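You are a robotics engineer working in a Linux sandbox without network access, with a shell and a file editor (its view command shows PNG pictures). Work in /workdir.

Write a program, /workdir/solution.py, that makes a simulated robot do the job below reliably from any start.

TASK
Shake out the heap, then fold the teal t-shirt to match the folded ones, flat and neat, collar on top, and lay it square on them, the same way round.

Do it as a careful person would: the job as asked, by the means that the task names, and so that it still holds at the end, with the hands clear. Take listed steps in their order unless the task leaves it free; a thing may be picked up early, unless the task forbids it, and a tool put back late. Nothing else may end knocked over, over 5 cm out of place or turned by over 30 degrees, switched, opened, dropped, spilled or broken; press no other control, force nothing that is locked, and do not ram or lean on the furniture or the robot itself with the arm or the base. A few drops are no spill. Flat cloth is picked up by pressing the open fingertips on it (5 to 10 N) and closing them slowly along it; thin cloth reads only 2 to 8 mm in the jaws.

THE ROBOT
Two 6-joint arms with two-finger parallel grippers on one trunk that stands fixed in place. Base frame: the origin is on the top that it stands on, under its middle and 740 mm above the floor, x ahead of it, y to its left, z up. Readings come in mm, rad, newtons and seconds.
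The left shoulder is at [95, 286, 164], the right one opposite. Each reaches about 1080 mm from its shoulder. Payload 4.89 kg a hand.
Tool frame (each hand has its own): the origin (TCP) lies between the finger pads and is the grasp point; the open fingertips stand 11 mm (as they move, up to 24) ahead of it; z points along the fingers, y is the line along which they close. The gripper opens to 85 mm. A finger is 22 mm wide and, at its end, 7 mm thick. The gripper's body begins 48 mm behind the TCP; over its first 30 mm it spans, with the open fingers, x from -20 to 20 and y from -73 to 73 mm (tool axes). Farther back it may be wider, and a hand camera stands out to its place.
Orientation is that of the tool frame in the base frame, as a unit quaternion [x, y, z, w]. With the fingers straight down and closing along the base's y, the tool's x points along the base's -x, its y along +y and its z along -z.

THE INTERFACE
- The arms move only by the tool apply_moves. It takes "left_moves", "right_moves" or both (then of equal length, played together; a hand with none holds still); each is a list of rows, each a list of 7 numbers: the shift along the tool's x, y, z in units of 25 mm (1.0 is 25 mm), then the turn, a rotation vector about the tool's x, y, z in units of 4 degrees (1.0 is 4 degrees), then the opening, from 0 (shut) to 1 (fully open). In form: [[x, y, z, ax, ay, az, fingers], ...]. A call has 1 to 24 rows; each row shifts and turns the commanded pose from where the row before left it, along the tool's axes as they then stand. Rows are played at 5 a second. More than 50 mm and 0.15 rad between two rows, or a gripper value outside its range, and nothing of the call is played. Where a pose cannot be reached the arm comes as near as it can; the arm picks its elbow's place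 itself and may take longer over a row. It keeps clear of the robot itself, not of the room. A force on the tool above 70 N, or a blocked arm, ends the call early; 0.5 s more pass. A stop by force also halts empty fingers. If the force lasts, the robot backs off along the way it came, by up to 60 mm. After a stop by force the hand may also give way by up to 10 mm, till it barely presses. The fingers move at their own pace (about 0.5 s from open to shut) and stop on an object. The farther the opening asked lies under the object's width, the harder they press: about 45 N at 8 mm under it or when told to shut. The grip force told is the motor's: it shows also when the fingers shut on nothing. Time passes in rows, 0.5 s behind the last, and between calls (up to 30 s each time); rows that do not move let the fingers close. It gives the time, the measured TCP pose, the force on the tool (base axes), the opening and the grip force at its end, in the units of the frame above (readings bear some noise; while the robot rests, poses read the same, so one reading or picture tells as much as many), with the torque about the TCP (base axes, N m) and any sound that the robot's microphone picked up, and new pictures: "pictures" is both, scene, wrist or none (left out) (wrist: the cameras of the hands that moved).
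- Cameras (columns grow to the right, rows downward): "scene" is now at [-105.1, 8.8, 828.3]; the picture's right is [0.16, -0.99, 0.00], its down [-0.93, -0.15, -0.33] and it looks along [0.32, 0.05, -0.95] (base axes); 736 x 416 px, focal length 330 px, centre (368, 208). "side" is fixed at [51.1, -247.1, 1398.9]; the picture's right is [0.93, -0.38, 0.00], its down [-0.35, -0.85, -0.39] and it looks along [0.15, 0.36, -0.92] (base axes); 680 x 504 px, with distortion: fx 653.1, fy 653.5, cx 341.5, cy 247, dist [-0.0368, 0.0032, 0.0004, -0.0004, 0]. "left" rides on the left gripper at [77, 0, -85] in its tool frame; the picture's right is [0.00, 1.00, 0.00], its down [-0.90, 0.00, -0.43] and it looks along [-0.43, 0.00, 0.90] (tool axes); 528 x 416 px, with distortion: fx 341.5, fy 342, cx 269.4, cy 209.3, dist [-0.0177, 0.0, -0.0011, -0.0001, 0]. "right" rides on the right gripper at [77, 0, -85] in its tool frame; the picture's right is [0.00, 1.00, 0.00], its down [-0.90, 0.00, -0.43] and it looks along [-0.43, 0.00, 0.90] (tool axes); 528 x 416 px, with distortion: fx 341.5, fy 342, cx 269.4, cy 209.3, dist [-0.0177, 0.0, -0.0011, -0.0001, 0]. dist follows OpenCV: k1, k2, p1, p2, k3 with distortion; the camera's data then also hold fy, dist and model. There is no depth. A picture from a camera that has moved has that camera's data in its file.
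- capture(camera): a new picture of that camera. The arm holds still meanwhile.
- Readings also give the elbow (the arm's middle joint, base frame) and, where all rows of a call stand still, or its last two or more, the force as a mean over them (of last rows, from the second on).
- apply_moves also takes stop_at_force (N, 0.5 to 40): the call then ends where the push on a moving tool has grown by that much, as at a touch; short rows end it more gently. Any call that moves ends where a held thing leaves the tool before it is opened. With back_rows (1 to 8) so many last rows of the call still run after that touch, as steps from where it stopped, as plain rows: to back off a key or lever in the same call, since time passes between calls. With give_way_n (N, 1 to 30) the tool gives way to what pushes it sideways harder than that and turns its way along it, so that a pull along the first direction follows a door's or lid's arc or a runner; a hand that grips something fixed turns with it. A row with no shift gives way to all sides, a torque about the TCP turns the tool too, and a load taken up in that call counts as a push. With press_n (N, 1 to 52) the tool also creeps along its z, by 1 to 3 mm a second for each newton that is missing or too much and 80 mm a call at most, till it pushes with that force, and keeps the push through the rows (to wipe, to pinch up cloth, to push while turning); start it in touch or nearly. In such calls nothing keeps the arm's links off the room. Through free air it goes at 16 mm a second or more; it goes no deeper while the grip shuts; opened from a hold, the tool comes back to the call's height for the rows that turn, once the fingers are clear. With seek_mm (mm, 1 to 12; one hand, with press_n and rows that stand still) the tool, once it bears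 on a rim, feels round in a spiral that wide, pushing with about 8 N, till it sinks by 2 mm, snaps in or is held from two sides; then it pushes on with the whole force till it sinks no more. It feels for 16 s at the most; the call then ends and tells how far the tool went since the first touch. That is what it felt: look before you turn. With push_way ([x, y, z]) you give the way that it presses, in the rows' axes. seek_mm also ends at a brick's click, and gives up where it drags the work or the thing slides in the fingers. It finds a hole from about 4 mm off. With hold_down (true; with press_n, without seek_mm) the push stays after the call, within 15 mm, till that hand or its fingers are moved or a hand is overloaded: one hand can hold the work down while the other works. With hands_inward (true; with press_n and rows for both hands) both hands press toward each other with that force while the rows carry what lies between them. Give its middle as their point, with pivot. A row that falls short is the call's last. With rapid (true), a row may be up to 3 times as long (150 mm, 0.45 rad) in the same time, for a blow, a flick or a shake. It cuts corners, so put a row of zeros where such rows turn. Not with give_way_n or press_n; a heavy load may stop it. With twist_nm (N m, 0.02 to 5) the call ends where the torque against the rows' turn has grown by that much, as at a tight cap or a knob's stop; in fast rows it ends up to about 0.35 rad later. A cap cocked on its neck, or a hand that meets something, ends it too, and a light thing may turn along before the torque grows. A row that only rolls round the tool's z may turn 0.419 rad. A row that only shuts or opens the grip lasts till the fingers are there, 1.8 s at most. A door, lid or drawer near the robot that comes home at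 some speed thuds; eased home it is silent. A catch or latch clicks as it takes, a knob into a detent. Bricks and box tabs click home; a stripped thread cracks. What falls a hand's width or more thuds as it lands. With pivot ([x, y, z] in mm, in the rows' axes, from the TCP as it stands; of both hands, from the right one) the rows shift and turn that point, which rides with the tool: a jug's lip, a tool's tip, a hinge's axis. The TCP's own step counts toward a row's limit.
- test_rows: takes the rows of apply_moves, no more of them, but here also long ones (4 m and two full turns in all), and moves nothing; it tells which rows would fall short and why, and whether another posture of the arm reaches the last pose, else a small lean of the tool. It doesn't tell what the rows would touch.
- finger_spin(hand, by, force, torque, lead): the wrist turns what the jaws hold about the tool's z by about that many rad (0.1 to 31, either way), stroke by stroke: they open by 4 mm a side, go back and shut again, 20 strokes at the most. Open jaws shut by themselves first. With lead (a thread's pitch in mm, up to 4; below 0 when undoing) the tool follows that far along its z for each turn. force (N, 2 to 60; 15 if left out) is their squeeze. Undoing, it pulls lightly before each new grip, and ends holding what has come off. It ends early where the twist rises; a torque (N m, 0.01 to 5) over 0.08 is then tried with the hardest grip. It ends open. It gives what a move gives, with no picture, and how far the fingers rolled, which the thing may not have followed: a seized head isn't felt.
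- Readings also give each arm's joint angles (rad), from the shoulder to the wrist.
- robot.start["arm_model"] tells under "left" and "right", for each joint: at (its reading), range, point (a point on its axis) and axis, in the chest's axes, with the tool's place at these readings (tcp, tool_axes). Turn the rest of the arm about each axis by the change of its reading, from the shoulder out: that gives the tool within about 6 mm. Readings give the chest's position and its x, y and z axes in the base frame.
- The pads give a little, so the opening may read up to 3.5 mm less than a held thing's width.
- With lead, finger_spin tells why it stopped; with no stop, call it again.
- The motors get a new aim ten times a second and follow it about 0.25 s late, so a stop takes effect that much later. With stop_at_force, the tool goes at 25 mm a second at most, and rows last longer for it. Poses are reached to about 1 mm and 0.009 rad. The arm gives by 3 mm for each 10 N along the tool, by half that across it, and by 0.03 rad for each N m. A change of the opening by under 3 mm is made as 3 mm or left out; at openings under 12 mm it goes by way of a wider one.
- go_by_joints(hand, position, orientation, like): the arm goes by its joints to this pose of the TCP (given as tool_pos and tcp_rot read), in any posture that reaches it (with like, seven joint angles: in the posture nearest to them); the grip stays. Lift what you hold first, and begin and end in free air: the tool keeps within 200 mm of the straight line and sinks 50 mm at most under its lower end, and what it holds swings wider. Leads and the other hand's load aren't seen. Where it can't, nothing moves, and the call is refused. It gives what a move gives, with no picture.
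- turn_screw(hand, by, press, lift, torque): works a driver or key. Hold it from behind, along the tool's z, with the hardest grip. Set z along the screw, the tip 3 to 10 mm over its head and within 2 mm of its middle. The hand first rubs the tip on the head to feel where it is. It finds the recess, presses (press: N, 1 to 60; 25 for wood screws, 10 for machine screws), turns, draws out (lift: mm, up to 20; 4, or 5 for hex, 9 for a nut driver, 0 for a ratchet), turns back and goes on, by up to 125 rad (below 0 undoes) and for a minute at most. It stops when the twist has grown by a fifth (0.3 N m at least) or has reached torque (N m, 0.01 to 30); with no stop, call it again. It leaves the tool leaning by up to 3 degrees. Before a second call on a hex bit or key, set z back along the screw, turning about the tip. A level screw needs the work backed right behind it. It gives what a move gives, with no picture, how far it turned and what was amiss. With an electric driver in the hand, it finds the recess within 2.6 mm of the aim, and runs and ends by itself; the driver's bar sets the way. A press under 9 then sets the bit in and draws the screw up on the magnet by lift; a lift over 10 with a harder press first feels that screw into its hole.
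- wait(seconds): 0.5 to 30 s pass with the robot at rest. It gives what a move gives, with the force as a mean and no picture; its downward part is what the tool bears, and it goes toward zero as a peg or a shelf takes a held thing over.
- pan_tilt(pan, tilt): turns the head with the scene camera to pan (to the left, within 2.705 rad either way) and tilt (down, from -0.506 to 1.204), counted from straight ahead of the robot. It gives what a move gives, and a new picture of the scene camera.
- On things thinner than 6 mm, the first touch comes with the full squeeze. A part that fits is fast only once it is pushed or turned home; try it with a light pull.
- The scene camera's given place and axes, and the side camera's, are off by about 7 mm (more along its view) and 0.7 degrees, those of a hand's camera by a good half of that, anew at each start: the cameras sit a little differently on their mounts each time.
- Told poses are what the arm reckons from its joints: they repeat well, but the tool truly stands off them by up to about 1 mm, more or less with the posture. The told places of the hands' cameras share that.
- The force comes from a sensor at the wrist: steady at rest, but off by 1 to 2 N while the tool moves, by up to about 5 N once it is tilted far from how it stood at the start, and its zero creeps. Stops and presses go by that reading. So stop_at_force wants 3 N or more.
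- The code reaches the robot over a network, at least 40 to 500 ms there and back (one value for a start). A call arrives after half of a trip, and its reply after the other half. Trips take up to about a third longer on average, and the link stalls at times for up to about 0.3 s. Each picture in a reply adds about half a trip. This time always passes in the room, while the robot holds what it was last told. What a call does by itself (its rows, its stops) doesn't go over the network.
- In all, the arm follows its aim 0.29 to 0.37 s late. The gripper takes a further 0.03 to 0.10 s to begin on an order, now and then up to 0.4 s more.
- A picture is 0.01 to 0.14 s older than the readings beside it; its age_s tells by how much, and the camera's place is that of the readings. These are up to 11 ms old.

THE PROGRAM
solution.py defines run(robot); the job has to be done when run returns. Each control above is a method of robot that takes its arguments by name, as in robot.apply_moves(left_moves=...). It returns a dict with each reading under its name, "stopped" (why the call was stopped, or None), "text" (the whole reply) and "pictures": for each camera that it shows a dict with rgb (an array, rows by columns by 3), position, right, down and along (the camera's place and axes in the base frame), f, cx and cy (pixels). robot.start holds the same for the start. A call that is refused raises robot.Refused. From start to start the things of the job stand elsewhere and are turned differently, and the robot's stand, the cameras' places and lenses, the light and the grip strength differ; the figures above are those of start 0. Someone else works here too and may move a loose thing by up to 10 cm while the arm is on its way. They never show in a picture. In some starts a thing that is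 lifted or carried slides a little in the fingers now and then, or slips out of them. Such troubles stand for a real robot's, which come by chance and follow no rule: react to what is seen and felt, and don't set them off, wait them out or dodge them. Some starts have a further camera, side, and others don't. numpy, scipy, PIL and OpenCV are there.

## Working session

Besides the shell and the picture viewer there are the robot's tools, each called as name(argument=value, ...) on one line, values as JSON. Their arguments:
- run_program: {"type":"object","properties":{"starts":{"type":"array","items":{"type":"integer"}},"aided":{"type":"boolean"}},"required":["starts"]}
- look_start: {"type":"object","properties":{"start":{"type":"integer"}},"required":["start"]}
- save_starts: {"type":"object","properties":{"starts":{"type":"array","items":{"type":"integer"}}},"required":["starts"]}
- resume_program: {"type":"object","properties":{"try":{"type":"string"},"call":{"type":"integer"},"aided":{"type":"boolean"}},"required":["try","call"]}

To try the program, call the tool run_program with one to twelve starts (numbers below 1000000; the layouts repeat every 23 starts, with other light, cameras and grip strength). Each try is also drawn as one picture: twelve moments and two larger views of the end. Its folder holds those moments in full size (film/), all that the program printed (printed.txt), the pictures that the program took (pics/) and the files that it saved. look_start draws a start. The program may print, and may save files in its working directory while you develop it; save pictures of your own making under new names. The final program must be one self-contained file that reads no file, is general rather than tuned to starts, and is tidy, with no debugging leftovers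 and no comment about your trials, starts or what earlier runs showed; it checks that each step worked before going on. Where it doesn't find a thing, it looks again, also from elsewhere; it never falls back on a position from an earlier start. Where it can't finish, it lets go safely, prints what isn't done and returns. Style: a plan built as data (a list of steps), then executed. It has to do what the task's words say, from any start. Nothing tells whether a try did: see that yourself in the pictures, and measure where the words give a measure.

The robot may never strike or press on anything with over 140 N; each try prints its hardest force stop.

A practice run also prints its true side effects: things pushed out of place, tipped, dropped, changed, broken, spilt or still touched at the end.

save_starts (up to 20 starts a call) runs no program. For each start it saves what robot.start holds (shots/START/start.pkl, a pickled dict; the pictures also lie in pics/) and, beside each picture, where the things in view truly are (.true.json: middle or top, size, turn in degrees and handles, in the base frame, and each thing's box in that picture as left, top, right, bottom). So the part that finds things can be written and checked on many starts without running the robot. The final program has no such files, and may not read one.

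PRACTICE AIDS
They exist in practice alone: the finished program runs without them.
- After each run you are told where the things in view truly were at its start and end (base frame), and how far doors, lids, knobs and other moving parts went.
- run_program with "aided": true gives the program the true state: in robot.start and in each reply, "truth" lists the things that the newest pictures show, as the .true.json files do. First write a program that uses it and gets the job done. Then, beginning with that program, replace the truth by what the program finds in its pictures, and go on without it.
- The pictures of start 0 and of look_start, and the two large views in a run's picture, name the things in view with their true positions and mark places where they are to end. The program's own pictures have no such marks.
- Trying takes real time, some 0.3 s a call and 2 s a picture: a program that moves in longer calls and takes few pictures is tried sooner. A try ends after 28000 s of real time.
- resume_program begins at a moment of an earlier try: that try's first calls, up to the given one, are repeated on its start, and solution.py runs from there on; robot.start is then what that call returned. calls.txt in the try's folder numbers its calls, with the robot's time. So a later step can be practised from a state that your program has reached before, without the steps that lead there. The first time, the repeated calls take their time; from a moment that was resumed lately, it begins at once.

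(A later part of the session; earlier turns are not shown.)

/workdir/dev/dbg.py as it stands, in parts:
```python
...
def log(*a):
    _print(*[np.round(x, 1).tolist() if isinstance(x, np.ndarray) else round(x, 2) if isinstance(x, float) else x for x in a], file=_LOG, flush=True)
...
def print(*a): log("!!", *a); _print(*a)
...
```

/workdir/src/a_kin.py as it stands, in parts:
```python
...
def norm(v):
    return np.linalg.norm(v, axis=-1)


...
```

```bash
cd /workdir; cat > /tmp/q41.py <<'EOF'
import re,glob,collections,numpy as np
def P(l): return [(np.array([float(x),float(y),float(z)]),np.array(eval(f)),float(w)) for h,x,y,z,f,w in re.findall(r'\| (\w) \[(-?\d+), (-?\d+), (-?\d+)\] F(\[.*?\]) w([\d.]+)',l)]
for d in sorted(glob.glob('/workdir/runs/023_*')):
    L=[l for l in open(d+'/log.txt') if l[0]=='#']; out=[]
    for i,l in enumerate(L):
        if ' shake<hang' in l:
            s=''
            for m in (L[i-2],L[i-1],l):
                a,b=P(m); u=(a[0]-b[0]); h=np.linalg.norm(u)/2; u/=2*h
                s+=' %3.0f/%4.1f'%(h,(b[1]-a[1])@u/2)
            out.append(l.split()[0]+s+('' if 'STOP' in L[i-1] else ' nostop'))
    print(d[-3:],' | '.join(out))
EOF
python3 /tmp/q41.py; cat dev/data.py
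```

```text
139 #32 222/ 0.3 263/ 1.8 252/ 1.0 | #48 148/ 0.1 173/ 2.9 163/ 0.6 | #60 127/-0.1 145/ 1.9 136/ 0.4 | #72 193/ 0.6 223/ 2.6 213/ 1.1 | #84 100/-0.5 170/ 1.3 159/ 0.1 | #96 126/-0.0 149/ 1.7 139/-0.0 | #108 185/ 0.2 264/ 0.9 254/ 0.4 | #167 215/ 0.2 245/ 2.1 235/ 0.6 | #179  91/-0.6 139/ 1.6 129/-0.2 | #191 124/-0.7 210/ 0.6 199/-0.1 | #223 225/-0.5 284/ 2.5 274/ 0.5 | #235 171/-0.6 256/ 0.9 246/-0.3 | #251 145/-0.2 174/ 1.0 164/-0.2 | #263 121/-0.3 136/ 1.3 127/-0.1 | #275 178/-0.0 208/ 1.5 198/ 0.7 | #287 102/-0.6 178/ 1.6 168/ 0.4 | #299 121/-0.3 148/ 1.7 137/-0.0
140 #41 223/ 0.1 272/ 2.1 263/ 1.3 | #55 109/ 0.0 128/ 2.3 117/ 0.3 | #71 128/ 0.3 159/ 2.2 150/ 0.8 | #83 123/ 1.0 153/ 2.7 144/ 1.4 | #95 165/ 1.4 189/ 4.0 179/ 1.2 | #107 173/ 1.1 194/ 3.4 184/ 1.6 | #119 174/ 0.5 196/ 2.5 187/ 1.0 | #131 143/-0.1 168/ 2.2 158/ 0.3 | #143 199/ 0.2 224/ 2.2 214/ 0.9 | #155 130/ 0.6 171/ 2.6 161/ 0.8 | #193 216/ 0.3 270/ 1.5 261/ 0.7 | #207 210/-0.0 256/ 2.2 246/ 0.9 | #219 140/ 0.4 162/ 2.7 152/ 0.3 | #231 111/ 0.2 144/ 2.2 135/ 0.4 | #243 206/-0.1 246/ 1.4 237/ 0.6 | #257 140/ 0.4 164/ 1.6 154/ 0.5 | #269 203/ 0.3 242/ 1.4 232/ 0.9
141 #41 217/ 0.4 265/ 1.4 255/ 0.7 | #53 149/ 0.4 209/ 3.4 198/ 1.3 | #65 122/-0.3 140/ 1.2 129/ 0.3 | #77 210/ 0.4 254/ 2.4 244/ 1.4 | #89 119/ 0.3 192/ 2.8 182/ 1.5 | #101 120/ 0.5 154/ 3.0 145/ 0.4 | #113 144/ 0.3 171/ 2.0 161/ 0.5 | #151 237/ 0.7 268/ 2.0 257/ 1.5 | #163 180/ 0.7 257/ 2.2 248/ 1.3 | #179 143/ 0.3 170/ 2.2 161/ 0.4 | #191 123/ 0.4 143/ 2.6 133/ 1.2
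143 #32 234/ 0.4 257/ 1.8 246/ 0.6 | #44 128/ 0.1 149/ 1.9 140/ 0.3 | #56 107/ 0.1 121/ 2.2 111/ 0.4 | #68 160/ 0.3 199/ 2.4 189/ 0.9 | #80 108/ 0.4 214/ 1.5 204/ 0.7 | #96 137/ 0.5 159/ 1.9 149/ 0.7 | #108 105/-0.0 121/ 1.6 112/ 0.4 | #162 230/ 0.6 272/ 2.3 261/ 0.7 | #178 140/ 0.4 174/ 2.7 164/ 0.9 | #190 107/-0.1 121/ 2.0 112/ 0.5
144 #32 225/ 0.5 273/ 1.7 263/ 0.7 | #44 142/ 0.2 180/ 2.2 170/ 0.6 | #56 187/ 0.4 238/ 2.0 228/ 1.2 | #68  96/-0.0 137/ 1.4 127/ 0.6 | #80 136/-0.1 195/ 1.3 185/ 0.6 | #92 128/ 0.3 153/ 3.0 143/ 0.8 | #104 152/ 0.3 219/ 1.1 209/ 0.7 | #138 228/ 0.5 260/ 1.8 249/ 1.1 | #162 141/ 0.5 221/ 2.5 210/ 1.1 | #174  88/ 0.3 129/ 1.7 119/ 0.8
145 #48 234/ 1.3 260/ 3.2 250/ 1.6 | #62 126/ 0.7 147/ 2.7 137/ 0.8 | #74 189/ 1.0 259/ 2.8 249/ 1.7 | #86 168/ 0.8 190/ 1.9 180/ 1.3 | #98 177/ 0.7 232/ 2.8 222/ 1.5 | #134 225/ 0.5 272/ 2.2 261/ 1.0 | #148 165/ 0.7 191/ 2.0 181/ 1.3 | #162 207/ 0.6 230/ 2.7 221/ 1.2 | #178 143/ 0.2 174/ 2.2 163/ 0.8 | #190 160/-0.3 186/ 2.5 177/ 1.0 | #202 168/-0.3 191/ 2.0 181/ 0.5
147 #41 239/ 0.4 269/ 1.5 258/ 0.4 | #53 169/ 0.1 241/ 1.7 231/ 0.1 | #65 139/ 0.5 182/ 1.4 171/ 0.2 | #79 151/ 0.5 172/ 2.0 163/ 0.4 | #91 120/ 0.0 147/ 2.0 137/ 0.3 | #103 215/ 0.1 270/ 2.3 260/ 1.3 | #115 179/ 0.1 213/ 2.1 203/ 1.1 | #149 153/ 0.1 239/ 2.0 229/ 1.1 | #161 144/ 0.1 191/ 2.3 181/ 0.9 | #173 191/ 0.5 240/ 2.7 230/ 0.9 | #189 149/ 0.4 176/ 2.7 165/ 0.7 | #201 124/ 0.2 151/ 2.5 140/ 0.6
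148 #41 238/ 0.2 270/ 1.2 260/ 1.2 | #53 204/ 0.5 253/ 2.7 243/ 1.2 | #70 136/ 0.0 163/ 1.6 153/ 0.4 | #82 159/ 0.3 185/ 2.8 175/ 0.9
152 #32 211/ 0.6 264/ 2.4 254/ 1.4 | #44 136/ 0.8 155/ 3.1 145/ 1.3 | #56 200/ 0.8 221/ 2.9 212/ 1.7 | #70 122/ 1.0 146/ 2.7 136/ 1.2 | #82 185/ 1.2 239/ 3.2 230/ 1.5 | #118 226/ 0.9 253/ 3.4 244/ 2.0 | #130 123/ 0.9 161/ 3.3 152/ 1.5 | #142 193/ 1.0 242/ 3.1 232/ 2.0 | #160 150/ 0.7 188/ 3.1 178/ 1.3 | #172 126/ 0.5 147/ 2.2 138/ 0.9 | #188 138/11.5 139/10.9 131/ 5.5 | #200 186/ 0.9 254/ 2.7 244/ 1.1
153 #41 226/ 0.1 252/ 2.4 242/ 0.8 | #53  94/-0.0 150/ 2.0 140/ 0.5 | #65 163/-0.0 215/ 2.0 205/ 0.5 | #97 207/ 0.2 255/ 1.9 245/ 0.6 | #109  97/ 0.0 194/ 1.5 184/ 0.8 | #121 166/-0.1 231/ 2.2 221/ 0.6 | #133 103/-0.2 191/ 1.4 181/ 1.0 | #145 191/ 0.2 236/ 2.0 225/ 0.8 | #177 223/ 0.8 246/ 2.6 237/ 1.0 | #189  88/-0.3 157/ 1.9 148/ 0.1 | #201 160/ 0.1 212/ 2.2 202/ 1.0 | #213 112/-0.1 189/ 2.0 179/ 1.1 | #225 144/-0.3 222/ 2.3 213/ 0.6
155 #43 217/ 0.1 258/ 2.6 248/ 1.2 | #57 126/-0.1 144/ 2.1 134/ 0.4 | #75 122/ 1.5 133/ 1.7 123/ 0.2 | #87 196/-0.2 227/ 2.7 217/ 0.4 | #101 229/-0.2 272/ 2.5 262/ 1.4 | #115 123/-0.1 147/ 1.8 138/ 0.1 | #129 205/ 0.1 250/ 1.9 240/ 0.8 | #167 235/ 0.7 251/ 2.8 242/ 0.4 | #183 151/ 0.1 176/ 2.5 166/ 0.3 | #195 123/-0.2 139/ 1.7 130/-0.2 | #207 164/-0.8 183/ 1.1 173/-0.0
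160 #32 237/-0.8 273/ 1.2 263/-0.0 | #44 191/-0.2 252/ 2.3 242/ 0.5 | #56 144/-0.1 171/ 2.0 161/ 0.2 | #68 112/-0.3 134/ 2.2 125/ 0.3 | #80 147/-0.2 193/ 1.7 183/ 0.7 | #139 204/ 0.0 238/ 1.0 228/ 0.0 | #151 133/ 0.2 147/ 1.9 137/ 0.7 | #163 168/ 0.2 219/ 2.4 209/ 0.9 | #195 215/ 0.3 269/ 2.4 258/ 1.3 | #207 175/ 0.0 226/ 2.0 216/ 0.8 | #219 138/ 0.4 147/ 2.7 138/ 0.4 | #231 176/ 0.2 218/ 2.3 208/ 1.2 | #243 125/-0.2 163/ 2.0 154/ 0.6
# builds /tmp/data.pkl: laid-out shirts with truth
exec(open('/workdir/dev/lib.py').read())
import os
try: D=pickle.load(open('/tmp/data.pkl','rb'))
except Exception: D={}
for f in sorted(glob.glob('/workdir/runs/0*/p[0-9]*_[lr]*.pkl')):
    key=f.split('runs/')[1][:-4]
    if key in D or key[:3]<'009': continue
    p=pickle.load(open(f,'rb')); T=p['state'].get('truth') or []; D[key]=None
    t=[t for t in (T if isinstance(T,list) else T['things']) if t['name']=='teal t-shirt']
    if not t or t[0]['top_z']>75 or t[0]['lies_open']<0.33 or any('pile' in n or 'stack' in n or 'fold' in n for n in p.get('names',[])): continue
    t=t[0]; n=int(key.split('start')[1].split('/')[0]); v=load(f); G=pile_of(n)
    v.hide(np.array([at(c,z) for c in G(CORNERS*(PILE_HALF+12)) for z in (8,PILE_TOP)]))
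    B=blobs(solid(v))
    if not B: continue
    m=max(B,key=lambda b:area(b&(norm(GRID-np.mean(t['own_corners'],0)[:2])<250)))
    if area(m)<3e4: continue
    v.camera=v.cover=None
    D[key]=dict(view=v,cloth=np.packbits(m),truth=t,names=p.get('names'))
    for k in ('teal','purple','wood','seen'): setattr(v,k,np.packbits(getattr(v,k)))
    v.rgb=cv2.imencode('.png',v.rgb*grown(m,30)[...,None])[1]; D[key]['view']=v.__dict__
pickle.dump(D,open('/tmp/data.pkl','wb')); print(sum(d is not None for d in D.values()))
```

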